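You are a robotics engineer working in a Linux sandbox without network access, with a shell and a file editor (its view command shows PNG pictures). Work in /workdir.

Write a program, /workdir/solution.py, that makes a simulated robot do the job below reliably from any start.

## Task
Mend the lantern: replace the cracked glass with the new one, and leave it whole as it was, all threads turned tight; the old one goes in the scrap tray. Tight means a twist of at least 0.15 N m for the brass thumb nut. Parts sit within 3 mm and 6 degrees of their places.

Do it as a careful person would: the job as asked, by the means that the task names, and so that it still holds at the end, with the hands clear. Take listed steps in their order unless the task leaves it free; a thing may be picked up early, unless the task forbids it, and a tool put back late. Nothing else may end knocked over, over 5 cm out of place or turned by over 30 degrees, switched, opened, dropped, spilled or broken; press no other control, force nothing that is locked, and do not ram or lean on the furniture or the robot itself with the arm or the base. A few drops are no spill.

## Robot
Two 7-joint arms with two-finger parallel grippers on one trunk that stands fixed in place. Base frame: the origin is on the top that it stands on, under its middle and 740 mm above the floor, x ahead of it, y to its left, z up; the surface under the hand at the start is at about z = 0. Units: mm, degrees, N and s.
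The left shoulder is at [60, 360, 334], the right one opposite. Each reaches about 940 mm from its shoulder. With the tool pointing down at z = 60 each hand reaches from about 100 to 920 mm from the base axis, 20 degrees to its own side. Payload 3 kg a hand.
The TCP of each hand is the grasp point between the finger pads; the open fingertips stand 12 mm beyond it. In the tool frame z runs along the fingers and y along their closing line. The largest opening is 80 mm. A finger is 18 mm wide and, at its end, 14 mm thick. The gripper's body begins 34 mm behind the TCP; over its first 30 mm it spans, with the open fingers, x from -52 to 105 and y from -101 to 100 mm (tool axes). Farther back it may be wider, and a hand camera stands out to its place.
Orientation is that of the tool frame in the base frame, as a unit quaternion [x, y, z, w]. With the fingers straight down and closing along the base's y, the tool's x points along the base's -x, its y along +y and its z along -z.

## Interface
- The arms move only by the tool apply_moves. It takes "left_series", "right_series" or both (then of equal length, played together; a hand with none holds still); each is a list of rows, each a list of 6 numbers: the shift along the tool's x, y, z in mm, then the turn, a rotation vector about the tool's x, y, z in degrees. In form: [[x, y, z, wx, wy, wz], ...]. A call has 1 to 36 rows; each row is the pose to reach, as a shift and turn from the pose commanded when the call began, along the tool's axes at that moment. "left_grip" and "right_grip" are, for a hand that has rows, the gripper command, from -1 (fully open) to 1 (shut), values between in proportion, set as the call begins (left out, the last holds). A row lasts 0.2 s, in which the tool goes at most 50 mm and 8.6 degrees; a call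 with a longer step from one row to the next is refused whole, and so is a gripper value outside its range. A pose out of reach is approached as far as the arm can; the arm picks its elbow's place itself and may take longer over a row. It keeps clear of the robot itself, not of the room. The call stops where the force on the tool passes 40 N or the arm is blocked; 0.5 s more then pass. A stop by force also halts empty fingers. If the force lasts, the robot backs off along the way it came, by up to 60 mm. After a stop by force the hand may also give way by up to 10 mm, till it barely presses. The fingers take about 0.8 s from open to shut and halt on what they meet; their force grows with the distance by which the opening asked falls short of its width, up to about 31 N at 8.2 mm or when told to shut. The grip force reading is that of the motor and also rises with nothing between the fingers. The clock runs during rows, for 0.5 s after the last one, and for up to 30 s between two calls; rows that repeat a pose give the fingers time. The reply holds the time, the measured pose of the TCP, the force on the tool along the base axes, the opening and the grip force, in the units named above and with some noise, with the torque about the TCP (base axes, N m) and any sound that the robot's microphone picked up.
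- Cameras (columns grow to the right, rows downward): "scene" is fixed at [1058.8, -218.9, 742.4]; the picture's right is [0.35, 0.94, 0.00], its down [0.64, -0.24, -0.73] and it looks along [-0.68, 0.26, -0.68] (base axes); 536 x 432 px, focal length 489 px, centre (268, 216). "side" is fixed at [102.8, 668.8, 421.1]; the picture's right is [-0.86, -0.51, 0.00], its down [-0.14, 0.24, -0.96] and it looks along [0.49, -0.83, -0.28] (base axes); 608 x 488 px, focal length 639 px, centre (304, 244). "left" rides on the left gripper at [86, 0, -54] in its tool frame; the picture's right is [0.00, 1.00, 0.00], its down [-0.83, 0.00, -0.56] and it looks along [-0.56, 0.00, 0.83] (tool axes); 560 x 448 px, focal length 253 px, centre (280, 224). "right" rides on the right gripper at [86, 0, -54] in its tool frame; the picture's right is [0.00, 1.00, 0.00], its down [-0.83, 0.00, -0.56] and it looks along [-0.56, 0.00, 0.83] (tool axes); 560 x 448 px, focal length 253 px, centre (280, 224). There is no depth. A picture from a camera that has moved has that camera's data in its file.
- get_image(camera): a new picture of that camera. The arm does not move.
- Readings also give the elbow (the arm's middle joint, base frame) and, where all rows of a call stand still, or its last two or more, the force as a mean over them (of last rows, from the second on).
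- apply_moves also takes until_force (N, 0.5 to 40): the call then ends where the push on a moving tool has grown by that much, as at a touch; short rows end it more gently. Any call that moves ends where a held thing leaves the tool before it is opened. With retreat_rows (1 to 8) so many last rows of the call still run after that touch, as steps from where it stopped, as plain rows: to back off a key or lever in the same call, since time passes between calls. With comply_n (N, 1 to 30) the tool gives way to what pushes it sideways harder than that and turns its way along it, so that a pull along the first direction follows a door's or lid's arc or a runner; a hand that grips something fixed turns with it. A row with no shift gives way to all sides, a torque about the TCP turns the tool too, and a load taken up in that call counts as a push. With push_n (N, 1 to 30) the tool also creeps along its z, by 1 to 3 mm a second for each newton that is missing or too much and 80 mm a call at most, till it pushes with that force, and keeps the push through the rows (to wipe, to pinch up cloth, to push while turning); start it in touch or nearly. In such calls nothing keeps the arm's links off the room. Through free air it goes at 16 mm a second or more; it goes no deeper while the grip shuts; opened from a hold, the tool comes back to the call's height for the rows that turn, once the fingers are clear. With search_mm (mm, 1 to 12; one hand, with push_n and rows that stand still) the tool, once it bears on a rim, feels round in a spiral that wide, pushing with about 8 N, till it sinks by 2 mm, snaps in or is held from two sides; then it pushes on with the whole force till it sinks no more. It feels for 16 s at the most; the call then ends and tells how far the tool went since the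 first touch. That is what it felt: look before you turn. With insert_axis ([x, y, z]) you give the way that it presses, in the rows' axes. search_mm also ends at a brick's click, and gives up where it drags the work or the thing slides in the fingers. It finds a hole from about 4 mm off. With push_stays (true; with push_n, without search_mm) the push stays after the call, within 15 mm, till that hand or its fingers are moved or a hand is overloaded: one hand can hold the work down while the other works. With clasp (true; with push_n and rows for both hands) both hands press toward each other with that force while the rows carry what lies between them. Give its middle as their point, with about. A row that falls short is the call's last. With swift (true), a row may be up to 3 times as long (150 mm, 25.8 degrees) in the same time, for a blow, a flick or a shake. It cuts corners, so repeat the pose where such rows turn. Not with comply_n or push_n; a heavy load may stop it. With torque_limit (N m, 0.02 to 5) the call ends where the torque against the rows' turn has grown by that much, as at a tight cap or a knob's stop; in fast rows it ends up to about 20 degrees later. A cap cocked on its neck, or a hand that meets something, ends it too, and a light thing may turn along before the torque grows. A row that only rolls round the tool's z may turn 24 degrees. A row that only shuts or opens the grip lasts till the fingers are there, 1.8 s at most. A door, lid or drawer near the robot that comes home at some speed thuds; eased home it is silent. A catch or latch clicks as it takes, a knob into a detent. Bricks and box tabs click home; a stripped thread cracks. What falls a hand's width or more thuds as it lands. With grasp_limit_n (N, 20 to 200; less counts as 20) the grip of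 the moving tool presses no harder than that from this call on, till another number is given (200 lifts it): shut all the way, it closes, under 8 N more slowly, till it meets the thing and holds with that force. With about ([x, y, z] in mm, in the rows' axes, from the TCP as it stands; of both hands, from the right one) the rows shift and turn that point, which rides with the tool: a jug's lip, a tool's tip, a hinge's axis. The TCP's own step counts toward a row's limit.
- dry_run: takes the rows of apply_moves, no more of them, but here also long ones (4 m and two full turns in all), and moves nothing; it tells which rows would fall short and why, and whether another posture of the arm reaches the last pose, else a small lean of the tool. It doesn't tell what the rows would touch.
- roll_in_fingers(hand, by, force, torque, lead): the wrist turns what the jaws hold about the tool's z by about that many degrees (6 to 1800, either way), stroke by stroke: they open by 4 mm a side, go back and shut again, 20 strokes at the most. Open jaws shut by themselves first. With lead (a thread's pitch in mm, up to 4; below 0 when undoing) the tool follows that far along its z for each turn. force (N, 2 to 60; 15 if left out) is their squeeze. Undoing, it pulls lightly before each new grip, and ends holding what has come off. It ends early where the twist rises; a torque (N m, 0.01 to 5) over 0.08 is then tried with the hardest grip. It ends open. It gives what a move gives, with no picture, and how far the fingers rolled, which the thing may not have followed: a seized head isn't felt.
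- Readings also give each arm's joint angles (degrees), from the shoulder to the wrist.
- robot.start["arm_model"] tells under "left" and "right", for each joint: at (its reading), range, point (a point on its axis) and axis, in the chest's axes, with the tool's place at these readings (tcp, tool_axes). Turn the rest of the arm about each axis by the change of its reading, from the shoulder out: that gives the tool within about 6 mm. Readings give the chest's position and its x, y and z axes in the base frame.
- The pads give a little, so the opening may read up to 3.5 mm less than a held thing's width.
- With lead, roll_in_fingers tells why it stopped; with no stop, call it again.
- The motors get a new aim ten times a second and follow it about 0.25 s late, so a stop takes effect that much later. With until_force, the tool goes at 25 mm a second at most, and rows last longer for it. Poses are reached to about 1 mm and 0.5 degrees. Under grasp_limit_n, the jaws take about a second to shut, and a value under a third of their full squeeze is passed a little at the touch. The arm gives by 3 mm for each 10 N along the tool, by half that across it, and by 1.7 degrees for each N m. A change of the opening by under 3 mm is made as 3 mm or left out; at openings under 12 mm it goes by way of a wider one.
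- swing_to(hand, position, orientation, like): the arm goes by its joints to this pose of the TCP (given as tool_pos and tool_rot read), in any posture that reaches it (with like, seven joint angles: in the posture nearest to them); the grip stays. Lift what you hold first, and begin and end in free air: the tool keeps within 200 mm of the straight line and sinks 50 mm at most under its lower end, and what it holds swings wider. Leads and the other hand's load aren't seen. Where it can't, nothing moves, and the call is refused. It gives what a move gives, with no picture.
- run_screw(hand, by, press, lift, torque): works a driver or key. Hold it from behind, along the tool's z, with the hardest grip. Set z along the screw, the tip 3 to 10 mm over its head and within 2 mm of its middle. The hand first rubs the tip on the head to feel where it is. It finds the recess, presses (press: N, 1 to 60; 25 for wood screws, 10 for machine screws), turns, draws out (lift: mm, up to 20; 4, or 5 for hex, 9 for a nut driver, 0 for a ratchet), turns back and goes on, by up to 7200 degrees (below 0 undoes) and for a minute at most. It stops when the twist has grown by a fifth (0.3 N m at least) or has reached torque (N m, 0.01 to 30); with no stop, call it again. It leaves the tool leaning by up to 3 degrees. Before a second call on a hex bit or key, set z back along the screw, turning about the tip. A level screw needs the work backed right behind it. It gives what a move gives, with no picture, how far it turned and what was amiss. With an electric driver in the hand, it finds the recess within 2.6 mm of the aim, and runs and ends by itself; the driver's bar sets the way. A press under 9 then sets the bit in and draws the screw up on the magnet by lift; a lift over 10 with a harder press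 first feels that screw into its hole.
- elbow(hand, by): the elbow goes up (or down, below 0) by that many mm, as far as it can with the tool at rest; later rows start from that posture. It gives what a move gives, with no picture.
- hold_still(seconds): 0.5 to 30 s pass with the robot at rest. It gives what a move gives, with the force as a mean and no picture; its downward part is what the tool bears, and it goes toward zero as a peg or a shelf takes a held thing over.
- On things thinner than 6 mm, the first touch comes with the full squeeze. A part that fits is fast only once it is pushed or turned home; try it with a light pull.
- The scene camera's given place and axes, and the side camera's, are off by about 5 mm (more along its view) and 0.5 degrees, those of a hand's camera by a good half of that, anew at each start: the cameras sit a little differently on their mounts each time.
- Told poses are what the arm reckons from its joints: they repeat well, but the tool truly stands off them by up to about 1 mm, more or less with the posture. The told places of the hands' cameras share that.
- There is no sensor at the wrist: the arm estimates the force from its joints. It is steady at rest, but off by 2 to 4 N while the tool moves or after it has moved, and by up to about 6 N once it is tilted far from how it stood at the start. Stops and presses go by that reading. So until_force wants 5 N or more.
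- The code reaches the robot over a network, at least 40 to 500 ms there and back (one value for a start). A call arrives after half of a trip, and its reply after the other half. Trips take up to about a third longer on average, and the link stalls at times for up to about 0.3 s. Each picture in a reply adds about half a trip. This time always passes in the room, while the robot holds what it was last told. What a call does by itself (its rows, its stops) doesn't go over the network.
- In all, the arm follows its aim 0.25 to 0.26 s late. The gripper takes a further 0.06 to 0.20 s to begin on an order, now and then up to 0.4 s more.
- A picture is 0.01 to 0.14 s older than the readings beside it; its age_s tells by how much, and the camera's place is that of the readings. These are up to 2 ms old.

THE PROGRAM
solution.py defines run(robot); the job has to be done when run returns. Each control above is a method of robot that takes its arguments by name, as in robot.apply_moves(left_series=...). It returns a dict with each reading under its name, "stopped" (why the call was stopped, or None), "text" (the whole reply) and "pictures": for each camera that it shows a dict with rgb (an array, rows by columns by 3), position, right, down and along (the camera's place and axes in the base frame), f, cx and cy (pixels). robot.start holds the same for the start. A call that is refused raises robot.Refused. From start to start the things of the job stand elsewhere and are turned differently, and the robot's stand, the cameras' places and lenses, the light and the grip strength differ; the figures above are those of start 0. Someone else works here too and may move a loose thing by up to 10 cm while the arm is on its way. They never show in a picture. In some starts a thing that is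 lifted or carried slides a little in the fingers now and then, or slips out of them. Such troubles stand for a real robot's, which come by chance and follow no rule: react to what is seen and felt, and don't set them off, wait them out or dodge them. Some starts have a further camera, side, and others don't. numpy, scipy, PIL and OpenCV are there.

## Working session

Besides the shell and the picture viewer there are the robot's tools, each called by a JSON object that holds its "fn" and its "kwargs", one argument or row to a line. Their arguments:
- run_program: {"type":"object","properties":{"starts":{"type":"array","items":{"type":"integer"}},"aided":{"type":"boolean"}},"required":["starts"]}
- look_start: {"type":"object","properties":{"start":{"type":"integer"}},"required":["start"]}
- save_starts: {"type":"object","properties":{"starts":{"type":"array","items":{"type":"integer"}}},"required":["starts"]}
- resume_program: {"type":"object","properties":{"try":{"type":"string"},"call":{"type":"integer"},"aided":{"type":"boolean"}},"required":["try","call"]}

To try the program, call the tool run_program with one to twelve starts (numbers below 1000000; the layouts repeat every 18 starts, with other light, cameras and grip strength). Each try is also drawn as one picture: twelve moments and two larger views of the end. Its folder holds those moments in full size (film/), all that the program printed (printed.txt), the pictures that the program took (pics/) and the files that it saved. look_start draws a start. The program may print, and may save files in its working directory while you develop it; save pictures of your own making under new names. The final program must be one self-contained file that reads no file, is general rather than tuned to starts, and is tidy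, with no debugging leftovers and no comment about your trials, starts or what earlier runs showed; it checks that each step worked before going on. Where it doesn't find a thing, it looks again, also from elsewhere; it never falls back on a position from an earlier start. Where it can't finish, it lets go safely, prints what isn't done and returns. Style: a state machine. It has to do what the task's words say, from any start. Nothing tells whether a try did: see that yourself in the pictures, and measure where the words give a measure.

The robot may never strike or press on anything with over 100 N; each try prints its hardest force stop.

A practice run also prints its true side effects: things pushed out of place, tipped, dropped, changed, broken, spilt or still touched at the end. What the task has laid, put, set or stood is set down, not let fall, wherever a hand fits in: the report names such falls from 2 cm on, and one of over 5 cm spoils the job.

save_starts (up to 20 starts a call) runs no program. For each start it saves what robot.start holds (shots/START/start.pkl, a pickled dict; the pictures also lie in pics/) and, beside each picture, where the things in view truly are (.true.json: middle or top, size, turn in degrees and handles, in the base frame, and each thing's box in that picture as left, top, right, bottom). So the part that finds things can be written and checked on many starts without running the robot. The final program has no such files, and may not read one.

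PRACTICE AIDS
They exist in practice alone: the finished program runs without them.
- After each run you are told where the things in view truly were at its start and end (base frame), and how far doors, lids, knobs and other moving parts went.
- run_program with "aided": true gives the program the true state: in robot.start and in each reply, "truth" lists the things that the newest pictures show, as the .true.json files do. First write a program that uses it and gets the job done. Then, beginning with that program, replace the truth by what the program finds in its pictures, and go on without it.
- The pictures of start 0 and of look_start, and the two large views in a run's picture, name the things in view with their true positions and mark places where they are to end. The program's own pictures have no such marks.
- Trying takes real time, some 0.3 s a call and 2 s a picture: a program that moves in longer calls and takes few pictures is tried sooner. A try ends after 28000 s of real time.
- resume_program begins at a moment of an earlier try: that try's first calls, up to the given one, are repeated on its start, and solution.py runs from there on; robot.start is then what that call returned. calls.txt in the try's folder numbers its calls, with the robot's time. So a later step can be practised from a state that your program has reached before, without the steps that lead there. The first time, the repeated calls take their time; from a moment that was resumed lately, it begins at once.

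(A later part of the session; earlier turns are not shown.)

```bash
cd /workdir; cat dev/p4_place.py
```

```text
# ---------------------------------------------------------------------------------- the parts

class Where(Enum):
    LANTERN, HAND, TABLE, TRAY, LOST = range(5)


class Part:
    """A loose part.  tiers are its radii up to given heights; grip is the TCP's height over its underside.

    held is its pose in the tool's frame; it is askew when it needs a new grip before it can be fitted.
    """

    def __init__(self, name, shape, finder, tiers, seat, grip, width, opening):
        self.name, self.shape, self.finder, self.tiers, self.seat = name, shape, finder, tiers, np.array(seat, float)
        self.radius, self.height = tiers[0][0], tiers[-1][1]
        self.grip, self.width, self.opening = grip, width, opening
        self.where, self.pose, self.held, self.askew, self.tight = Where.LANTERN, None, None, False, False

    def fits(self, opening):
        return abs(opening - self.width) < 4.5

    def blocks(self, place):
        return [post(place, radius, place[2] + top) for radius, top in self.tiers]

    def clouds(self, pose):
        return [pose(np.r_[ring(radius + 2, -1, 16), ring(radius + 2, top + 1, 16)]) for radius, top in self.tiers]


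def make_nut(end):
    return Part("nut", NUT, find_nut, [(NUT_R, NUT_H)], (end * ROD_OFFSET, 0, NUT_SEAT), 15.0, 23.5, 44.0)


def make_roof():
    tiers = [(ROOF_R, ROOF_T), (35.0, 16.0), (CHIMNEY_R, CHIMNEY_TOP), (10.0, ROOF_H)]
    return Part("roof", ROOF, find_roof, tiers, (0, 0, COLLAR_TOP), 38.0, 27.7, 60.0)


def make_glass(name, finder):
    return Part(name, GLASS, finder, [(GLASS_R, GLASS_H)], (0, 0, FOOT_H), 97.0, 55.0, 80.0)


# ---------------------------------------------------------------------------------- the workplace

class Workplace:
    """The robot and what it knows of the table: where things are, how to see them and how to get there."""

    def __init__(self, robot):
        self.robot, self.readings = robot, dict(robot.start)
        self.arms = [Arm(robot, self.readings, side) for side in ("right", "left")]
        self.fixed = {name: Camera() for name in ("scene", "side") if name in robot.start["pictures"]}
        self.main = self.arms[0]
        self.nuts, self.roof = [make_nut(1), make_nut(-1)], make_roof()
        self.old = make_glass("cracked glass", find_old_glass)
        self.new = make_glass("new glass", find_new_glass)
        self.new.where = Where.LOST
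        self.parts = self.nuts + [self.roof, self.old, self.new]
        self.lantern = self.tray = self.leaflet = self.table = self.roof_spot = None

    def other(self, arm):
        return self.arms[1 - self.arms.index(arm)]

    def pose_of(self, part):
        if part.where is Where.LANTERN:
            return Pose.upright(self.lantern(part.seat), self.lantern.yaw)
        return part.pose

    def blocks(self, without=()):
        """All that a hand must keep clear of.  without names parts, "lantern" or "tray"."""
        blocks = [post((0, 0), 60.0, 135.0)] + [post(arm.shoulder, 85.0, 100.0) for arm in self.arms]
        if self.leaflet:
            blocks.append(Block(self.leaflet, LEAFLET_SIZE[0] / 2, LEAFLET_SIZE[1] / 2, 12.0, 10.0, LEAFLET_SIZE[2]))
        if self.tray and "tray" not in without:
            blocks.append(Block(self.tray, TRAY_SIZE[0] / 2, TRAY_SIZE[1] / 2, 5.0, TRAY_H, TRAY_H))
        if self.lantern and "lantern" not in without:
            blocks += [post(self.lantern.place, radius, top)
                       for radius, top in ((FOOT_R, FOOT_H), (SEAT_R, SEAT_TOP), (CANDLE_R, CANDLE_TOP))]
            blocks += [post(self.lantern(nut.seat), COLLAR_R, ROD_TOP) for nut in self.nuts]
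        for part in self.parts:
            inside = part.where is Where.LANTERN and ("lantern" in without or not self.lantern)
            if part not in without and not inside and part.where not in (Where.HAND, Where.LOST):
                blocks += part.blocks(self.pose_of(part).place)
        return blocks

    def room_for(self, radius, without):
        """A test of places: on the table, and with room for a thing of that radius."""
        blocks = self.blocks(without)

        def allowed(places):
            discs = np.c_[places, np.full(len(places), radius)][:, None]
            return (self.table.edge_distance(places) > 0) & (lift_needed(discs, blocks, 0.0) < 0)
        return allowed

    # ------------------------------------------------------------------ getting there

    def try_go(self, arm, choices, opening=None):
        """Moves to the first pose of the first choice (a list of poses) that the arm can do all of."""
        blocks = self.blocks()
        for poses in choices:
            path = arm.plan(poses, blocks, arm.opening if opening is None else opening)
            if path:
                arm.play(path, opening)
                return poses
        return None

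    def go(self, arm, choices, opening=None):
        """As try_go, but with the other arm making room, in one way after another."""
        poses = self.try_go(arm, choices, opening) if self.other(arm).parked else None
        for parking in self.other(arm).parkings(choices[0][0].place) if choices and not poses else ():
            if self.park(self.other(arm), parking):
                poses = self.try_go(arm, choices, opening)
            if poses:
                break
        if not poses:
            raise Trouble(f"the {arm.side} arm finds no way")
        return poses

    def park(self, arm, parking):
        """Parks an arm, once the other has backed away from its shoulder.  Tells whether it had to move."""
        if arm.parked and length(arm.parked.place - parking.place) < 30:
            return False
        other = self.other(arm)
        if arm.polar(other.aim.place)[0] < 340:
            distance, toward = other.polar(other.aim.place)
            places = [at_height(other.shoulder + radius * heading(toward), other.aim.place[2])
                      for radius in np.arange(distance, 300, -40)]
            self.try_go(other, [[Pose(place, other.aim.axes)] for place in places if arm.polar(place)[0] > 340])
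        arm.park(parking)
        return True

    def yaws_at(self, arm, place):
        """All yaws of the hand at a place, the easiest first."""
        yaws = arm.polar(place)[1] + np.arange(-180.0, 180.0, 15.0)
        return sorted(yaws, key=lambda yaw: abs(wrap(yaw - arm.aim.yaw)) + abs(arm.roll(Pose.downward(place, yaw)) + 20))

    def clear_choices(self, arm, poses, opening, rise, blocks):
        """For those poses at which the hand is clear: the pose raised, and the pose.  The roomiest come first."""
        choices = []
        for margin in (22.0, 12.0, 5.0):
            clear = [pose for pose in poses if arm.spans(pose) and lift_needed(arm.discs(pose, opening), blocks, margin) < 0]
            poses = [pose for pose in poses if pose not in clear]
            for pose in clear:
                more = lift_needed(arm.discs(pose.raised(rise), opening), self.blocks(), 10.0)
                choices.append([pose.raised(rise + max(more, 0.0)), pose])
        return choices

    # ------------------------------------------------------------------ looking

    def view(self, name):
        picture = self.robot.get_image(camera=name)["pictures"][name]
        limbs = [MAST] + [limb for arm in self.arms for limb in arm.limbs(arm.side != name)]
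        for arm in self.arms:
            if arm.side == name:
                load = arm.load.clouds(arm.pose * arm.load.held) if arm.load else ()
                return View(picture, arm.camera, limbs, arm.pose, arm.opening, load)
        return View(picture, self.fixed[name], limbs)

    def look_round(self, arm, centre, stands, swings):
        """Views of a place from several sides.  stands are heights and distances to stand back, the best first."""
        views = []
        for swing in swings:
            yaws = arm.polar(centre)[1] + swing + np.array([0, -25, 25])
            choices = [[Pose.downward(at_height(centre, z) - back * heading(yaw), yaw)] for z, back in stands for yaw in yaws]
            if self.try_go(arm, choices, arm.WIDE):
                views.append(self.view(arm.side))
        return views

    def overview(self, arm, centre):
        return self.look_round(arm, centre, ((450, 120), (420, 220), (400, 0)), (0, -80, 80))

    def calibrate(self, arm, shape, pose, freedom, height, more_views=()):
        """Learns how a hand's camera sits on its mount, from views round a thing; gives the thing's pose."""
        self.park(self.other(arm), self.other(arm).parkings(pose.place)[0])
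        views = self.look_round(arm, pose.place, ((height, 0), (height + 50, 0), (height + 50, 90)), (70, 0, -70))
        result = fit(views + list(more_views), shape, pose, freedom, 12.0, arm.camera) if len(views) > 1 else None
        if not result or not result.good:
            raise Trouble(f"the {arm.side} camera could not be calibrated")
        return result.pose

    def lantern_shape(self):
        heights = [nut.seat[2] if nut.where is Where.LANTERN else None for nut in self.nuts]
        return lantern_shape(self.roof.where is Where.LANTERN, heights, Where.LANTERN in (self.old.where, self.new.where))

    def measure_lantern(self, view):
        """Brings the lantern's pose up to date, and gives how far it was off."""
        before = self.lantern
        result = fit([view], self.lantern_shape(), before, STANDING_TURNED)
        if not result.good:
            place = (find_lantern if self.roof.where is Where.LANTERN else find_foot)([view], before.place, 130.0)[0].place
            turns = [Pose.upright(place, before.yaw + swing) for swing in range(-42, 43, 6)]
            result = best_fit([view], self.lantern_shape(), turns, STANDING_TURNED, 12.0)
        if not result.good:
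            raise Trouble("the lantern is not in sight")
        self.lantern = result.pose
        return max(length(self.lantern(nut.seat) - before(nut.seat)) for nut in self.nuts)

    def turn_about(self, nut, view):
        """How far the lantern has turned about a nut's rod; brings its pose up to date."""
        rod, shape = at_height(self.lantern(nut.seat), 0), self.lantern_shape()
        foot = shape._replace(edges=shape.edges[:1], enough=0.5)

        def swung(angle):
            return Pose.upright(rod, angle) * self.lantern.shifted(-rod)
        result = fit([view], foot, self.lantern, STANDING)
        if not result.good:
            result = best_fit([view], foot, [swung(angle) for angle in range(-80, 81, 8)], STANDING)
        if not result.good or abs(length(result.pose.place - rod) - ROD_OFFSET) > 4.0:
            raise Trouble("the lantern has moved")
        angle = float(wrap(bearing(result.pose.place - rod) - bearing(self.lantern.place - rod)))
        self.lantern = swung(angle)
        return angle

    def find(self, part, views, centre, reach):
        """Looks for a part that stands on the table, and tells whether it is there."""
        pose, score = part.finder(views, centre, reach, self.room_for(part.radius - 10, [part]))
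        if score > 0.1:
            turned = part.pose is not None and abs(wrap(pose.yaw - part.pose.yaw)) > 90
            part.pose, part.where = Pose.upright(pose.place, pose.yaw + 180 * turned), Where.TABLE
        return score > 0.1

    def refine(self, part, view):
        """Fits the outline of a part on the table to a near view, and tells whether it matches."""
        result = fit([view], part.shape, part.pose, STANDING_TURNED if part is self.roof else STANDING, 6.0)
        if result.good:
            part.pose = result.pose
        return result.good

    def measure(self, arm, part):
        """Brings a part's pose up to date from where the hand is, and gives how far it was off."""
        view, before = self.view(arm.side), self.pose_of(part)
        if part.where is Where.LANTERN:
            return self.measure_lantern(view)
        if not self.refine(part, view) and not any(self.find(part, [view], before.place, reach) and self.refine(part, view)
                                                   for reach in (20.0, 130.0)):
            part.pose, part.where = before, Where.LOST
            raise Trouble(f"the {part.name} is not where it was")
        return length(part.pose.place - before.place)

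    def measure_load(self, arm, view):
        """Brings the pose of what a hand holds up to date; it may have slid down and swung between the pads.

        One view hardly tells a nut that has slid down from one that has slid sideways: down is taken as likelier.
        """
        part, view = arm.load, view.showing_load()
        freedom = (1, 6, 6, 6, 0.5, 6) if part is self.roof else (0.5 if part in self.nuts else 6, 0.5, 6, 0, 6, 0)
        slides = [Pose((0, 0, part.grip / 14 * down), turn((0, swing, 0))) for down in (0, 1, 2) for swing in range(-30, 31, 6)]
        result = fit([view], part.shape, view.tool * part.held, freedom, 5.0)
        if result.support < part.shape.enough + 0.2:
            other = best_fit([view], part.shape, [view.tool * slide * part.held for slide in slides], freedom, 5.0)
            result = other if other.support > result.support + 0.1 else result
        if result.good:
            part.held = view.tool.inverse() * result.pose
        off_grip = length(part.held(part.grip * UP))
        part.askew = part.askew or not result.good or part.held.tilt < 175.5 or off_grip > 5.0

    def find_tray(self, views, centre, reach):
        pose, score = find_tray(views, centre, reach, self.room_for(55.0, ["tray", self.old]))
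        if score > 0.3:
            self.tray = pose
        return score > 0.3

    def free_spots(self, part, arms, blocks):
        """Places on bare table where a part can stand, in range of the given arms: the handiest first."""
        places = grid(self.lantern.place, 400.0, 12.0)
        to_edge = self.table.edge_distance(places) - part.radius
        fine = (to_edge > 25) & self.table.bare(places[:, None] + ring(part.radius + 8, 0, 12)).all(-1)
        discs = np.c_[places, np.full(len(places), part.radius)][:, None]
        fine &= lift_needed(discs, blocks, 14.0) < 0
        cost = length(places - self.lantern.place) - 1.5 * to_edge.clip(0, 100) + 60 * (lift_needed(discs, blocks, 32.0) > 0)
        for arm in arms:
            distance = length(places - at_height(arm.shoulder, 0))
            fine &= (distance > 320) & (distance < 715)
        for arm in self.arms:
            fine &= length(places - at_height(arm.shoulder, 0)) > 270
        return places[fine][np.argsort(cost[fine])]
```

```bash
cd /workdir; cat dev/p5_job.py
```

```text
# ---------------------------------------------------------------------------------- the job

class State(Enum):
    """The states of the job; each value names the method that does the state's work."""
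    SURVEY = "survey"
    UNSCREW = "unscrew"
    PICK_UP = "pick_up"
    PUT_ASIDE = "put_aside"
    SCRAP = "scrap"
    SEAT_GLASS = "seat_glass"
    SEAT_ROOF = "seat_roof"
    SET_NUT = "set_nut"
    TIGHTEN = "tighten"
    SEARCH = "search"
    INSPECT = "inspect"
    DONE = "done"


class Job(Workplace):
    """The state machine.  Each state checks its own work; the next follows from where the parts are."""
    MAX_TROUBLES, STROKE, STROKE_OPENING = 6, 35, 32.0
    SEATING_TWIST, TIGHT_TWIST, LAST_TURN = 0.25, 0.2, 10.0

    def __init__(self, robot):
        super().__init__(robot)
        self.surveyed = self.inspected = False

    def next_state(self):
        """The state that is due, and the part that it works on."""
        if not self.surveyed:
            return State.SURVEY, None
        due = self.part_due()
        for arm in self.arms:
            part = arm.load
            if part is self.old and self.serves(arm, self.tray.place):
                return State.SCRAP, part
            if part and part is due and self.goes_in(part) and arm is self.main and not part.askew:
                return {self.new: State.SEAT_GLASS, self.roof: State.SEAT_ROOF}.get(part, State.SET_NUT), part
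            if part:
                return State.PUT_ASIDE, part
        for part in self.parts:
            if part.where is Where.LOST:
                return State.SEARCH, part
        if due is None:
            return (State.DONE if self.inspected else State.INSPECT), None
        if due in self.nuts and due.where is Where.LANTERN:
            return (State.TIGHTEN if self.goes_in(due) else State.UNSCREW), due
        return State.PICK_UP, due

    def goes_in(self, part):
        """Whether a part's way is into the lantern, and not out of it."""
        return part is self.new or (part is not self.old and self.new.where is Where.LANTERN)

    def part_due(self):
        if self.new.where is not Where.LANTERN:
            due = [part for part in self.nuts + [self.roof] if part.where is Where.LANTERN]
        else:
            due = []
        due += [self.old] if self.old.where is not Where.TRAY else []
        due += [part for part in (self.new, self.roof) if part.where is not Where.LANTERN]
        due += [nut for nut in self.nuts if not nut.tight]
        return due[0] if due else None

    def run(self):
        troubles = Counter()
        state, part = self.next_state()
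        while state is not State.DONE:
            try:
                getattr(self, state.value)(part)
            except Trouble as trouble:
                print(f"{state.name}: {trouble}")
                troubles[state, part] += 1
                self.recover()
                if troubles[state, part] >= self.MAX_TROUBLES:
                    return self.give_up()
            state, part = self.next_state()
        print("The lantern is mended, and the cracked glass is in the tray.")

    @staticmethod
    def serves(arm, place):
        return arm.spans(Pose.downward(at_height(place, 100), arm.polar(place)[1])) and arm.polar(place)[0] < 750

    # ------------------------------------------------------------------ looking the job over

    def survey(self, _):
        fixed = [self.view(name) for name in self.fixed]
        pose, score = find_lantern(fixed + [self.view(arm.side) for arm in self.arms])
        centre = pose.place if score > 0.35 else WORK_CENTRE
        self.main = min(self.arms, key=lambda arm: not self.serves(arm, centre))
        arm, other = self.main, self.other(self.main)
        self.park(other, other.parkings(centre)[-1])
        views = self.overview(arm, centre)
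        pose, score = find_lantern(views)
        if score < 0.35:
            raise Trouble("the lantern is not in sight")
        arm.camera.wood = np.median([view.wood for view in views], axis=0)
        self.lantern = Pose.upright(pose.place, find_rod_line(views, pose.place))
        self.table = TableMap(views + fixed, pose.place)
        leaflet, score = find_leaflet(views + fixed, pose)
        self.leaflet = leaflet if score > 0.2 else None
        self.lantern = self.calibrate(arm, self.lantern_shape(), self.lantern, STANDING_TURNED, 240.0, views)
        if not self.find_tray(views + fixed, pose.place, 450.0):
            raise Trouble("the tray is not in sight")
        self.find(self.new, views, pose.place, 450.0)
        self.surveyed = True

    def search(self, part):
        centre = part.pose.place if part.pose else self.lantern.place
        arm = self.main
        views = self.overview(arm, centre)
        if not self.find(part, views, centre, 450.0):
            raise Trouble(f"the {part.name} is not in sight")

    # ------------------------------------------------------------------ picking up and setting down

    def grasp_yaws(self, arm, part):
        pose = self.pose_of(part)
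        yaws = self.yaws_at(arm, pose.place)
        if part is self.roof:
            return sorted(pose.yaw + np.array([90.0, -90.0]), key=lambda yaw: abs(arm.roll(Pose.downward(pose.place, yaw)) + 45))
        return self.between_rods(arm) if part.where is Where.LANTERN else yaws

    def between_rods(self, arm):
        """Yaws at which the fingers go down beside the glass and clear of the rods."""
        yaws = [self.lantern.yaw + end + swing for swing in (22, -22, 10, -10, 0) for end in (0, 180)]
        return sorted(yaws, key=lambda yaw: abs(arm.roll(Pose.downward(self.lantern.place, yaw)) + 45) > 140)

    def take(self, arm, part, pose):
        """Notes that the hand holds a part that stands at the pose."""
        if not part.fits(arm.opening):
            raise Trouble(f"the fingers missed the {part.name}")
        yaw = pose.yaw if part is self.roof else arm.pose.yaw
        part.held = arm.pose.inverse() * Pose.upright(pose.place, yaw)
        part.pose, part.where, part.askew, arm.load = pose, Where.HAND, False, part

    def let_go(self, arm, where, rise=None):
        """Opens the hand and lifts it clear of the part."""
        part, arm.load = arm.load, None
        pose = arm.pose * part.held
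        part.pose, part.where = Pose.upright(at_height(pose.place, TRAY_FLOOR * (where is Where.TRAY)), pose.yaw), where
        arm.grip(min(part.opening, part.width + 20))
        if rise != 0:
            arm.move(arm.aim.raised(part.height - part.grip + 60), 12.0)

    def pick_up(self, part):
        goal = self.tray if part is self.old else self.lantern
        arm = min([self.main, self.other(self.main)],
                  key=lambda arm: (not self.serves(arm, self.pose_of(part).place), not self.serves(arm, goal.place)))
        if part.where is Where.LANTERN:
            arm = self.main
        if not arm.camera.calibrated:
            part.pose = self.calibrate(arm, part.shape, part.pose, (2, 2, 0, 0, 0, 0), part.height + 110)
        for _ in range(3):
            place = self.pose_of(part).place + part.grip * UP
            blocks = self.blocks([part, "lantern"] if part.where is Where.LANTERN else [part])
            poses = [Pose.downward(place, yaw) for yaw in self.grasp_yaws(arm, part)]
            yaw = self.go(arm, self.clear_choices(arm, poses, part.opening, 75.0, blocks), part.opening)[0].yaw
            if self.measure(arm, part) < 6.0:
                break
        else:
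            raise Trouble(f"the {part.name} does not stay put")
        pose = self.pose_of(part)
        if part is self.roof:
            yaw = pose.yaw + 90 * np.sign(wrap(yaw - pose.yaw))
        arm.settle(Pose.downward(pose.place + (part.height + 22) * UP, yaw))
        if arm.feel(part.grip - part.height - 22, 5.0, 7.0):
            raise Trouble(f"the hand met something on its way down to the {part.name}")
        if self.measure(arm, part) > 4.0:
            raise Trouble(f"the {part.name} has moved")
        pose = self.pose_of(part)
        arm.settle(Pose.downward(pose.place + part.grip * UP, yaw))
        arm.grip(0.0)
        inside = part.where is Where.LANTERN
        self.take(arm, part, pose)
        rise = (CANDLE_TOP + 10 - FOOT_H if part is self.old else 26.0) if inside else 16.0
        if arm.feel(rise, 5.0, 12.0):
            arm.feel(pose.place[2] + part.grip - arm.pose.place[2], 3.0)
            self.let_go(arm, Where.LANTERN if inside else Where.TABLE)
            raise Trouble(f"the {part.name} sticks")
        self.measure_load(arm, self.view(arm.side))

    @staticmethod
    def holding_at(arm, place, yaw):
        """The pose of a hand with the given yaw in which its load stands at a place.

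        The load is upright, unless the hand would have to lean down to the table for that.
        """
        held = arm.load.held
        lean = np.cross(held.axes[:, 2], -UP)
        angle = min(180.0 - held.tilt, 8.0 + 0.4 * arm.load.grip)
        pose = Pose.downward(np.zeros(3), yaw) * Pose(np.zeros(3), turn(angle * lean / max(length(lean), 1e-9)))
        return pose.shifted(place - pose(held.place))

    @staticmethod
    def underside(arm):
        """The height of the load's lowest point."""
        carried = arm.pose * arm.load.held
        return carried.place[2] - arm.load.radius * np.sin(np.radians(max(carried.tilt - 1.5, 0.0)))

    def lower(self, arm, z, slack=5.0):
        """Lowers the load till it bears on something, and gives how far over the height z that is."""
        gap = self.underside(arm) - z
        touched = gap > slack + 4 and arm.feel(slack + 3 - gap, 3.0, 7.0)
        if not touched and not arm.feel(z - slack - self.underside(arm), 1.2, 6.0):
            return -slack
        return self.underside(arm) - z

    def set_down(self, arm, place, where):
        part = arm.load
        self.measure_load(arm, self.view(arm.side))
        arm.move(self.holding_at(arm, at_height(place, max(self.underside(arm), place[2] + 15)), arm.aim.yaw))
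        gap = self.lower(arm, place[2], 8.0)
        if abs(gap) > 4.0:
            self.measure_load(arm, self.view(arm.side))
        if gap <= -8.0 or abs(self.underside(arm) - place[2]) > 7.5 or (arm.pose * part.held).tilt > 10.0 + 300.0 / part.height:
            raise Trouble(f"the {part.name} does not come to stand")
        self.let_go(arm, where)

    def put_aside(self, part):
        arm = next(arm for arm in self.arms if arm.load is part)
        arms = self.arms if part in (self.old, self.new) and (part is self.old or arm is not self.main) else [arm]
        blocks = self.blocks() + [post(self.tray.place, 45.0, TRAY_FLOOR + GLASS_H)]
        if part in self.nuts and self.roof.where is Where.LANTERN:
            keep_free = [post(place, ROOF_R + 10, 5.0) for place in self.free_spots(self.roof, arms, blocks)[:1]]
        else:
            keep_free = []
        choices = []
        for place in self.free_spots(part, arms, blocks + keep_free)[:400]:
            poses = [self.holding_at(arm, place, yaw) for yaw in self.yaws_at(arm, place)]
            clear = [pose for pose in poses if arm.spans(pose) and lift_needed(arm.discs(pose, part.opening), blocks, 20.0) < 0]
            choices += [[pose.raised(25.0), pose] for pose in clear[:2] if len(clear) > 2]
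            if len(choices) > 12:
                break
        pose = self.go(arm, choices)[1]
        self.set_down(arm, (pose * part.held).place, Where.TABLE)
        self.measure(arm, part)

    def scrap(self, part):
        arm = next(arm for arm in self.arms if arm.load is part)
        for _ in range(3):
            place = at_height(self.tray.place, TRAY_FLOOR)
            poses = [self.holding_at(arm, place, yaw) for yaw in self.yaws_at(arm, place)]
            self.go(arm, self.clear_choices(arm, poses, arm.WIDE, TRAY_H + 15, self.blocks(["tray"])))
            if not self.find_tray([self.view(arm.side)], place, 130.0):
                raise Trouble("the tray is not in sight")
            if length(self.tray.place[:2] - place[:2]) < 15:
                break
        self.set_down(arm, at_height(self.tray.place, TRAY_FLOOR), Where.TRAY)

    # ------------------------------------------------------------------ fitting parts into the lantern

    def check_load(self, arm, view):
        self.measure_load(arm, view)
        if arm.load.askew:
            raise Trouble(f"the {arm.load.name} has slid in the fingers")

    def seat(self, arm, yaw, over, tolerance):
        """Lowers the load onto its seat from a height over it; where it catches on a rim, feels for the way in."""
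        part = arm.load
        place = self.lantern(part.seat)
        arm.settle(self.holding_at(arm, place + over * UP, yaw))
        if self.lower(arm, place[2]) > tolerance:
            arm.play([arm.aim] * 2, push_n=6.0, search_mm=3.5)
        self.measure_load(arm, self.view(arm.side))
        carried = arm.pose * part.held
        if abs(self.underside(arm) - place[2]) > tolerance or length(carried.place - place) > 5.0 or carried.tilt > 5.0:
            part.askew = True
            arm.feel(place[2] + over - self.underside(arm), 4.0, 12.0)
            raise Trouble(f"the {part.name} does not go into its place")
        self.let_go(arm, Where.LANTERN)

    def seat_glass(self, part):
        arm, over = self.main, CANDLE_TOP + 18 - FOOT_H
        poses = [self.holding_at(arm, self.lantern(part.seat), yaw) for yaw in self.between_rods(arm)]
        yaw = self.go(arm, [[pose.raised(over), pose] for pose in poses])[0].yaw
        view = self.view(arm.side)
        self.check_load(arm, view)
        if self.measure_lantern(view) > 6.0:
            raise Trouble("the lantern has moved")
        self.seat(arm, yaw, over, 3.0)

    def seat_roof(self, part):
        arm, over = self.main, ROD_TOP + 8 - COLLAR_TOP
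        poses = [Pose.upright(self.lantern(part.seat), self.lantern.yaw + end) * part.held.inverse() for end in (0, 180)]
        pose = self.go(arm, [[pose.raised(over + 15), pose] for pose in poses])[0]
        end = 180.0 * (abs(wrap((pose * part.held).yaw - self.lantern.yaw)) > 90)
        if self.try_go(arm, [[pose.shifted(back * heading(pose.yaw) + 10 * UP)] for back in (84, 72)]):
            if self.measure_lantern(self.view(arm.side)) > 6.0:
                raise Trouble("the lantern has moved")
            self.go(arm, [[pose]])
        self.check_load(arm, self.view(arm.side))
        self.seat(arm, (Pose.upright(np.zeros(3), self.lantern.yaw + end) * part.held.inverse()).yaw, over, 2.5)

    # ------------------------------------------------------------------ the nuts

    def go_over_rod(self, nut, rise, opening=None):
        """Takes the hand over a nut's rod, and gives the least and greatest yaw that it can roll to there.

        The camera stays on the outside: so the hand's body passes beside the chimney's ring.
        """
        arm, rod = self.main, self.lantern(nut.seat)
        place, middle = rod + nut.grip * UP, float(bearing(self.lantern.place - rod))
        yaws = [middle + swing for swing in range(-self.STROKE, self.STROKE + 1, 5)
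                if arm.spans(Pose.downward(place, middle + swing))]
        ranges = [(low, high) for low in yaws[::2] for high in yaws[::-2] if high - low >= 25]
        ranges.sort(key=lambda ends: ends[0] - ends[1])
        choices = [[Pose.downward(place + rise * UP, low), Pose.downward(place, low), Pose.downward(place, (low + high) / 2),
                    Pose.downward(place, high), Pose.downward(place + rise * UP, high)] for low, high in ranges]
        return ranges[choices.index(self.go(arm, choices, opening))]

    def roll_and_view(self, yaw):
        arm = self.main
        arm.play(arm.rolled(yaw) + arm.rolled(yaw)[-1:])
        return self.view(arm.side)

    def centre_on(self, nut, yaw):
        """Measures a nut on its rod while the open hand rolls to a yaw; gives where its underside is."""
        first = self.view(self.main.side)
        if abs(self.turn_about(nut, first)) > 8.0:
            raise Trouble("the lantern has turned")
        result = fit([first, self.roll_and_view(yaw)], NUT, self.pose_of(nut), SCREWED, 6.0)
        if not result.good:
            raise Trouble("the nut is not on its rod")
        nut.seat[2] = np.clip(result.pose.place[2], NUT_SEAT, THREAD_TOP)
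        shift = at_height(result.pose.place - self.lantern(nut.seat), 0)
        self.lantern = self.lantern.shifted(shift)
        if length(shift) > 5.0:
            raise Trouble("the lantern has moved")
        return self.lantern(nut.seat)

    def reach_round(self, nut, tighten):
        """Brings the open fingers down round a nut; gives the yaws at which strokes begin and end."""
        arm = self.main
        low, high = self.go_over_rod(nut, 65.0, self.STROKE_OPENING + 6)
        if self.measure_lantern(self.view(arm.side)) > 5.0:
            low, high = self.go_over_rod(nut, 65.0)
        begin, end = (high, low) if tighten else (low, high)
        arm.settle(Pose.downward(self.lantern(nut.seat) + (nut.grip + 28) * UP, end))
        place = self.centre_on(nut, begin)
        arm.settle(Pose.downward(place + (nut.grip + 16) * UP, begin))
        if arm.feel(-16.0, 3.0, 7.0):
            raise Trouble("the hand met something on its way down to the nut")
        return begin, end

    def pinch(self, nut, poses=()):
        """Shuts the fingers on a nut, and goes on through the poses."""
        arm = self.main
        arm.play([arm.aim] + list(poses), 0.0)
        if not nut.fits(arm.opening):
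            raise Trouble("the fingers missed the nut")

    def roll_back(self, begin, rise=0.0):
        arm = self.main
        arm.play([arm.aim] + [pose.raised(rise) for pose in arm.rolled(begin)], self.STROKE_OPENING)

    def regrip(self, nut, begin):
        """Opens, rolls back, and centres the hand on the nut again."""
        arm = self.main
        arm.grip(self.STROKE_OPENING)
        arm.settle(Pose.downward(self.centre_on(nut, begin) + nut.grip * UP, begin))

    def comes_off(self):
        """Pulls lightly at the nut in the fingers: they rise only with a nut that is free."""
        arm, start = self.main, self.main.aim
        height = arm.pose.place[2]
        arm.move(start.raised(2.5))
        if arm.pose.place[2] - height > 1.4 and not arm.feel(18.0, 2.5, 7.0):
            return True
        arm.move(start)
        return False

    def loosen(self, nut, begin, end):
        """The first strokes, made slowly: quick ones would take the whole lantern along."""
        arm = self.main
        for _ in range(int(60 / abs(end - begin)) + 1):
            self.pinch(nut)
            arm.play(arm.rolled(end, 3.5))
            along = self.turn_about(nut, self.view(arm.side))
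            if along > 8.0:
                arm.play(arm.rolled(end - along, 3.5))
                self.turn_about(nut, self.view(arm.side))
                raise Trouble("the lantern turns along with the nut")
            self.roll_back(begin)

    def unscrew(self, nut):
        arm = self.main
        begin, end = self.reach_round(nut, tighten=False)
        self.loosen(nut, begin, end)
        for _ in range(16):
            self.pinch(nut, arm.rolled(end))
            for _ in range(int(270 / abs(end - begin))):
                self.roll_back(begin)
                self.pinch(nut, arm.rolled(end))
            grip = arm.pose
            if nut.seat[2] > THREAD_TOP - 2.0 and self.comes_off():
                self.take(arm, nut, Pose.upright(self.lantern(nut.seat) + arm.pose.place - grip.place))
                self.measure_load(arm, self.view(arm.side))
                return
            self.regrip(nut, begin)
        raise Trouble("the nut does not come off")

    def set_nut(self, nut):
        arm = self.main
        nut.seat[2] = THREAD_TOP
        low, high = self.go_over_rod(nut, 60.0)
        if self.measure_lantern(self.view(arm.side)) > 5.0:
            low, high = self.go_over_rod(nut, 60.0)
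        arm.settle(self.holding_at(arm, at_height(self.lantern(nut.seat), ROD_TOP + 20), low))
        views = [self.view(arm.side), self.roll_and_view(high)]
        self.check_load(arm, views[1])
        tip = fit(views, ROD_TIP, Pose.upright(at_height(self.lantern(nut.seat), 0)), STANDING, 4.0)
        if not tip.good:
            raise Trouble("the rod's tip is not to be seen")
        self.lantern = self.lantern.shifted(at_height(tip.pose.place - self.lantern(nut.seat), 0))
        self.seat(arm, high, ROD_TOP + 3 - THREAD_TOP, 2.0)

    def screw_in(self, nut, end):
        """One stroke inward.  Where the twist rises, gives the nut a last turn, lets go, and tells the twist it bore.

        The hand backs off a little after a stop, which eases the nut: so the last turn is made without a limit.
        """
        arm = self.main
        self.pinch(nut)
        if not arm.play([pose.raised(-0.5) for pose in arm.rolled(end, 8.0)], torque_limit=self.SEATING_TWIST):
            return None
        if wrap(arm.aim.yaw - end) < self.LAST_TURN:
            return 0.0
        arm.play(arm.rolled(arm.aim.yaw - self.LAST_TURN, 2.5))
        twist = arm.reading("wrist_torque")[2]
        arm.grip(self.STROKE_OPENING)
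        return twist - arm.reading("wrist_torque")[2]

    def tighten(self, nut):
        arm = self.main
        begin, end = self.reach_round(nut, tighten=True)
        for _ in range(int(1500 / abs(end - begin))):
            twist = self.screw_in(nut, end)
            for _ in range(int(270 / abs(end - begin)) if nut.seat[2] > NUT_SEAT + 1.5 else 0):
                if twist is None:
                    self.roll_back(begin, 0.5)
                    twist = self.screw_in(nut, end)
            self.regrip(nut, begin)
            if twist is not None and twist >= self.TIGHT_TWIST and nut.seat[2] < NUT_SEAT + 1.0:
                nut.seat[2], nut.tight = NUT_SEAT, True
                arm.move(arm.aim.raised(70.0), 12.0)
                return
        raise Trouble("the nut does not get tight")

    # ------------------------------------------------------------------ ending

    def inspect(self, _):
        self.overview(self.main, self.lantern.place)
        self.inspected = True

    def recover(self):
        """Takes stock of the hands after a trouble, and lifts them out of it."""
        for arm in self.arms:
            if arm.parked:
                continue
            if arm.load and not arm.load.fits(arm.opening):
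                arm.load.pose, arm.load.where = Pose.upright(at_height(arm.pose.place, 0)), Where.LOST
                arm.load = None
            try:
                arm.aim = arm.pose
                if not arm.load and arm.opening < 40:
                    arm.grip(arm.opening + 10)
                rise = lift_needed(arm.discs(arm.aim, arm.opening), self.blocks(), arm.MARGIN)
                arm.feel(float(np.clip(rise, 10.0, 150.0)), 5.0, 15.0)
            except Trouble as trouble:
                print(f"RECOVER: {trouble}")

    def give_up(self):
        print("Not done.")


def run(robot):
    Job(robot).run()
```

```bash
cd /workdir; cat dev/p9_dev.py dev/build.py dev/vw.py dev/sn.py dev/ed.py dev/sh.py dev/lg.py
```

```text
# ===== development wrapper (never part of the final program)
import pickle, time as _time, traceback
np.set_printoptions(precision=1, suppress=True, linewidth=250)
_LOG = open('dev.txt', 'w'); _J = [None]; _N = [0]; _VIEWS = []
def log(*a):
    j = _J[0]; print(f"[{_N[0]} t{j.readings['time_s'] if j else 0}]", *a, file=_LOG, flush=True)
def truth(*names):
    t = _J[0].readings.get('truth') or []
    return ' | '.join(f"{x['name'][-9:]} {x.get('centre')} y{x.get('yaw')} t{x.get('tilt')}" for x in t if any(n in x['name'] for n in names))
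class _R:
    def __init__(s, r): s.r = r; s.start = r.start; s.Refused = r.Refused; s.dry = 0
    def __getattr__(s, name):
        def f(**k):
            if name == 'dry_run': s.dry += 1
            try: r = getattr(s.r, name)(**k)
            except s.r.Refused as e:
                _N[0] += 1; log('REFUSED', name, e); raise
            _N[0] += 1
            if name == 'dry_run' and 'every row' not in r['text']: log('   dry', r['text'][:170].replace('\n', ' '))
            if name == 'get_image' and 'truth' in r: _J[0].readings['truth'] = r['truth']
            if name in ('apply_moves', 'swing_to'):
                h = k.get('hand') or ('left' if 'left_series' in k else 'right')
                P = Pose(r[h+'_tool_pos'], Rotation.from_quat(r[h+'_tool_rot']).as_matrix())
                o = {a: b for a, b in k.items() if 'series' not in a and name != 'swing_to'}
                log('   ', h[0], len(k.get(h+'_series', [])), o or '', P.place, f"y{P.yaw:.1f} tilt{180-P.tilt:.1f} F{r[h+'_contact_force']} Tz{r[h+'_wrist_torque'][2]} w{r[h+'_grip_width']} g{r[h+'_grasp_force']}", r['stopped'] or '', [l for l in r['text'].split('\n') if 'sound' in l.lower() or 'heard' in l.lower() or 'out of reach' in l] or '')
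            return r
        return f
_fit = fit
def best_fit(views, shape, poses, freedom, reach=8.0):
    R = [_fit(views, shape, p, freedom, reach) for p in poses]; k = max(range(len(R)), key=lambda i: (R[i].good, R[i].support))
    log('  best_fit', k, 'of', len(R)); return fit(views, shape, poses[k], freedom, reach)
def fit(views, shape, pose, freedom, reach=8.0, camera=None):
    r = _fit(views, shape, pose, freedom, reach, camera)
    name = [k for k, v in globals().items() if v is shape and k.isupper()] or ['LANTERN']
    log('  fit', name[0], [getattr(v, 'n', -1) for v in views], r.pose.place, f"y{r.pose.yaw:.1f} t{r.pose.tilt:.1f} d{r.pose.place-pose.place} s{r.support:.2f}", 'ok' if r.good else 'BAD', camera.mount if camera else '',
        truth({'NUT': 'nut', 'ROOF': 'roof', 'GLASS': 'glass', 'LANTERN': 'foot', 'ROD_TIP': 'foot'}.get(name[0], '?')))
    return r
_view = Workplace.view
def view(self, name):
    v = _view(self, name); v.n = len(_VIEWS)
    _VIEWS.append(dict(n=v.n, call=_N[0], cam=name, jpg=cv2.imencode('.png', v.rgb.astype('u1'))[1], told=(v.told.place, v.told.axes), f=v.focal, c=v.centre, mount=v.camera.mount.copy(), wood=v.camera.wood, limbs=v.limbs,
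                       tool=v.tool and (v.tool.place, v.tool.axes), opening=v.opening, load=v.load, truth=self.readings.get('truth'), state=getattr(self, 'now', None)))
    return v
Workplace.view = view
_next = Job.next_state
def next_state(self):
    s, p = _next(self); self.now = (s.name, p and p.name)
    log('STATE', s.name, p and p.name, 'dry', self.robot.dry, f'real {_time.time()-self.t0:.0f}')
    snap = {k: v for k, v in self.__dict__.items() if k not in ('robot', 'readings')}
    try:
        for a in self.arms: a.robot = a.readings = None
        _SNAPS[_N[0]] = _dump(snap)
    finally:
        for a in self.arms: a.robot, a.readings = self.robot, self.readings
    if STOP_AT and s.name == STOP_AT: return State.DONE, None
    return s, p
Job.next_state = next_state
_SNAPS = {}
_screw = Job.screw_in
def screw_in(self, *a):
    t = _screw(self, *a)
    if t is not None: log('TWIST', round(float(t), 2))
    return t
Job.screw_in = screw_in
def _dump(o):
    import io
    class P(pickle.Pickler):
        def persistent_id(s, x):
            for k, v in globals().items():
                if v is x and (isinstance(x, (type, Shape)) or callable(x)) and getattr(x, '__module__', __name__) == __name__ and not k.startswith('_'): return k
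    b = io.BytesIO(); P(b).dump(o); return b.getvalue()
def _load(b):
    import io
    class U(pickle.Unpickler):
        def persistent_load(s, k): return globals()[k]
    return U(io.BytesIO(b)).load()
_print = print
def print(*a, **k):
    if 'file' not in k: log('PRINT', *a)
    _print(*a, **k)
def run(robot):
    r = _R(robot)
    if RESUME:
        _N[0] = RESUME[0]; j = Job.__new__(Job); j.__dict__.update(_load(RESUME[1]))
        j.robot, j.readings = r, dict(robot.start)
        for a in j.arms: a.robot, a.readings = r, j.readings
    else: j = Job(r)
    j.t0 = _time.time(); _J[0] = j
    try:
        if 'experiment' in globals(): experiment(j)
        else: j.run()
    except Exception:
        log(traceback.format_exc()); _print(traceback.format_exc()[-600:])
    finally:
        pickle.dump(_VIEWS, open('views.pkl', 'wb')); pickle.dump(_SNAPS, open('snaps.pkl', 'wb'))
"""build.py final | dev [stop=STATE] [resume=TRY:CALL] [exp=file]"""
import sys,glob,pickle
src=''.join(open(f).read() for f in sorted(glob.glob('/workdir/dev/p[0-8]_*.py')))
if sys.argv[1]!='final':
    o=dict(a.split('=') for a in sys.argv[2:]); R=None
    if 'resume' in o:
        t,c=o['resume'].split(':'); R=(int(c),pickle.load(open(f'/workdir/runs/{t}/snaps.pkl','rb'))[int(c)])
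    src+=open('/workdir/dev/p9_dev.py').read()+f"\nSTOP_AT={o.get('stop')!r}\nRESUME={R!r}\n"+(open(o['exp']).read() if 'exp' in o else '')
compile(src,'s','exec'); open('/workdir/solution.py','w').write(src); print(len(src.split('\n')),'lines')
import sys,pickle,glob; sys.path.insert(0,'/workdir/dev')
from mont import *
exec(''.join(open(f).read() for f in sorted(glob.glob('/workdir/dev/p[0-8]_*.py'))))
np.set_printoptions(precision=1,suppress=True,linewidth=200)
def views(run): return pickle.load(open(f'/workdir/runs/{run}/views.pkl','rb'))
def mkv(d):
    cam=Camera(); cam.mount=d['mount']; cam.wood=d['wood']; cam.calibrated=bool(np.any(d['mount']))
    a=d['told'][1]; pic=dict(rgb=cv2.imdecode(d['jpg'],1),right=a[:,0],down=a[:,1],along=a[:,2],position=d['told'][0],f=d['f'],cx=d['c'][0]+.5,cy=d['c'][1]+.5)
    v=View(pic,cam,d['limbs'],d['tool'] and Pose(*d['tool']),d['opening'],d.get('load',())); v.d=d; return v
def tr(d,name): return [x for x in d['truth'] or [] if x['name']==name]
def draw(v,shape=None,pose=None,k=2,reach=2.0,box=None):
    im=cv2.resize((v.rgb*(0.6+0.4*v.map('open')[...,None])).astype('u1'),None,fx=k,fy=k,interpolation=cv2.INTER_CUBIC)
    if shape:
        e=find_edges(v,shape,pose,None,reach)
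        if e:
            P=v.project(pose(e[0])); ok=e[3]&(abs(((P-e[1])*e[2]).sum(-1))<e[4])
            for p,q,o,f in zip(P,e[1],ok,e[3]):
                cv2.circle(im,tuple(((p+.5)*k).astype(int)),1,(0,255,0) if o else (255,0,0) if f else (0,0,255),-1)
    return im if box is None else im[box[1]*k:box[3]*k,box[0]*k:box[2]*k]
import sys; sys.path.insert(0,"/workdir/dev")
from vw import *
import io
def snap(run,call):
    class U(pickle.Unpickler):
        def persistent_load(s,k): return globals()[k]
    j=Job.__new__(Job); j.__dict__.update(U(io.BytesIO(pickle.load(open(f'/workdir/runs/{run}/snaps.pkl','rb'))[call])).load()); return j
def sub(p,a,b):
    p='/workdir/dev/'+{'0':'p0_head','1':'p1_view','2':'p2_find','3':'p3_arm','4':'p4_place','5':'p5_job','9':'p9_dev'}[p]+'.py'
    s=open(p).read(); assert s.count(a)==1,(p,a,s.count(a)); open(p,'w').write(s.replace(a,b))
def func(p,name,new):
    """replace a def (method or function) by new text"""
    import re
    p='/workdir/dev/'+{'0':'p0_head','1':'p1_view','2':'p2_find','3':'p3_arm','4':'p4_place','5':'p5_job','9':'p9_dev'}[p]+'.py'
    L=open(p).read().split('\n'); I=[i for i,l in enumerate(L) if re.match(r'\s*def '+name+r'\(',l)]; assert len(I)==1,(name,I)
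    i=I[0]; ind=len(L[i])-len(L[i].lstrip()); k=i+1
    while k<len(L) and (not L[k].strip() or len(L[k])-len(L[k].lstrip())>ind): k+=1
    while not L[k-1].strip(): k-=1
    if new.strip(): L[i:k]=new.strip('\n').split('\n')
    else: L[i:k+1]=[]
    open(p,'w').write('\n'.join(L))
"""sh.py RUN [pattern] : condensed log"""
import sys,re,glob
for d in sorted(glob.glob(f'/workdir/runs/{sys.argv[1]}*'),key=lambda d:int(d.split('start')[-1])):
    L=open(d+'/dev.txt').read().split('\n'); print('==',d.split('/')[-1])
    out=[]
    for l in L:
        m=re.match(r'\[(\d+) t([\d.]+)\] (STATE|PRINT|REFUSED) (.*)',l)
        if m and m[3]=='STATE': out.append(f"{m[4].split(' dry')[0].replace(' None','').lower()}@{m[1]}")
        elif m: out.append(f"\n   !!{m[1]} {m[4][:110]}\n  ")
        elif 'Error' in l: out.append('\n   '+l[:200])
    print('  ',' '.join(out),L[-2][:14])
"""lg.py RUN from to [grep]"""
import sys,re
a,b=int(sys.argv[2]),int(sys.argv[3])
for l in open(f'/workdir/runs/{sys.argv[1]}/dev.txt'):
    m=re.match(r'\[(\d+) ',l)
    if m and a<=int(m[1])<=b and (len(sys.argv)<5 or re.search(sys.argv[4],l)):
        l=re.sub(r'\s+',' ',l); l=re.sub(r"\{'(right|left)_grip': ([-\d.]{1,4})\d*\}",r'G\2',l); l=re.sub(r' t\d+\.\d\]',']',l,count=1)
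        print(l.replace('; the commanded pose is now the measured one','')[:230])
```

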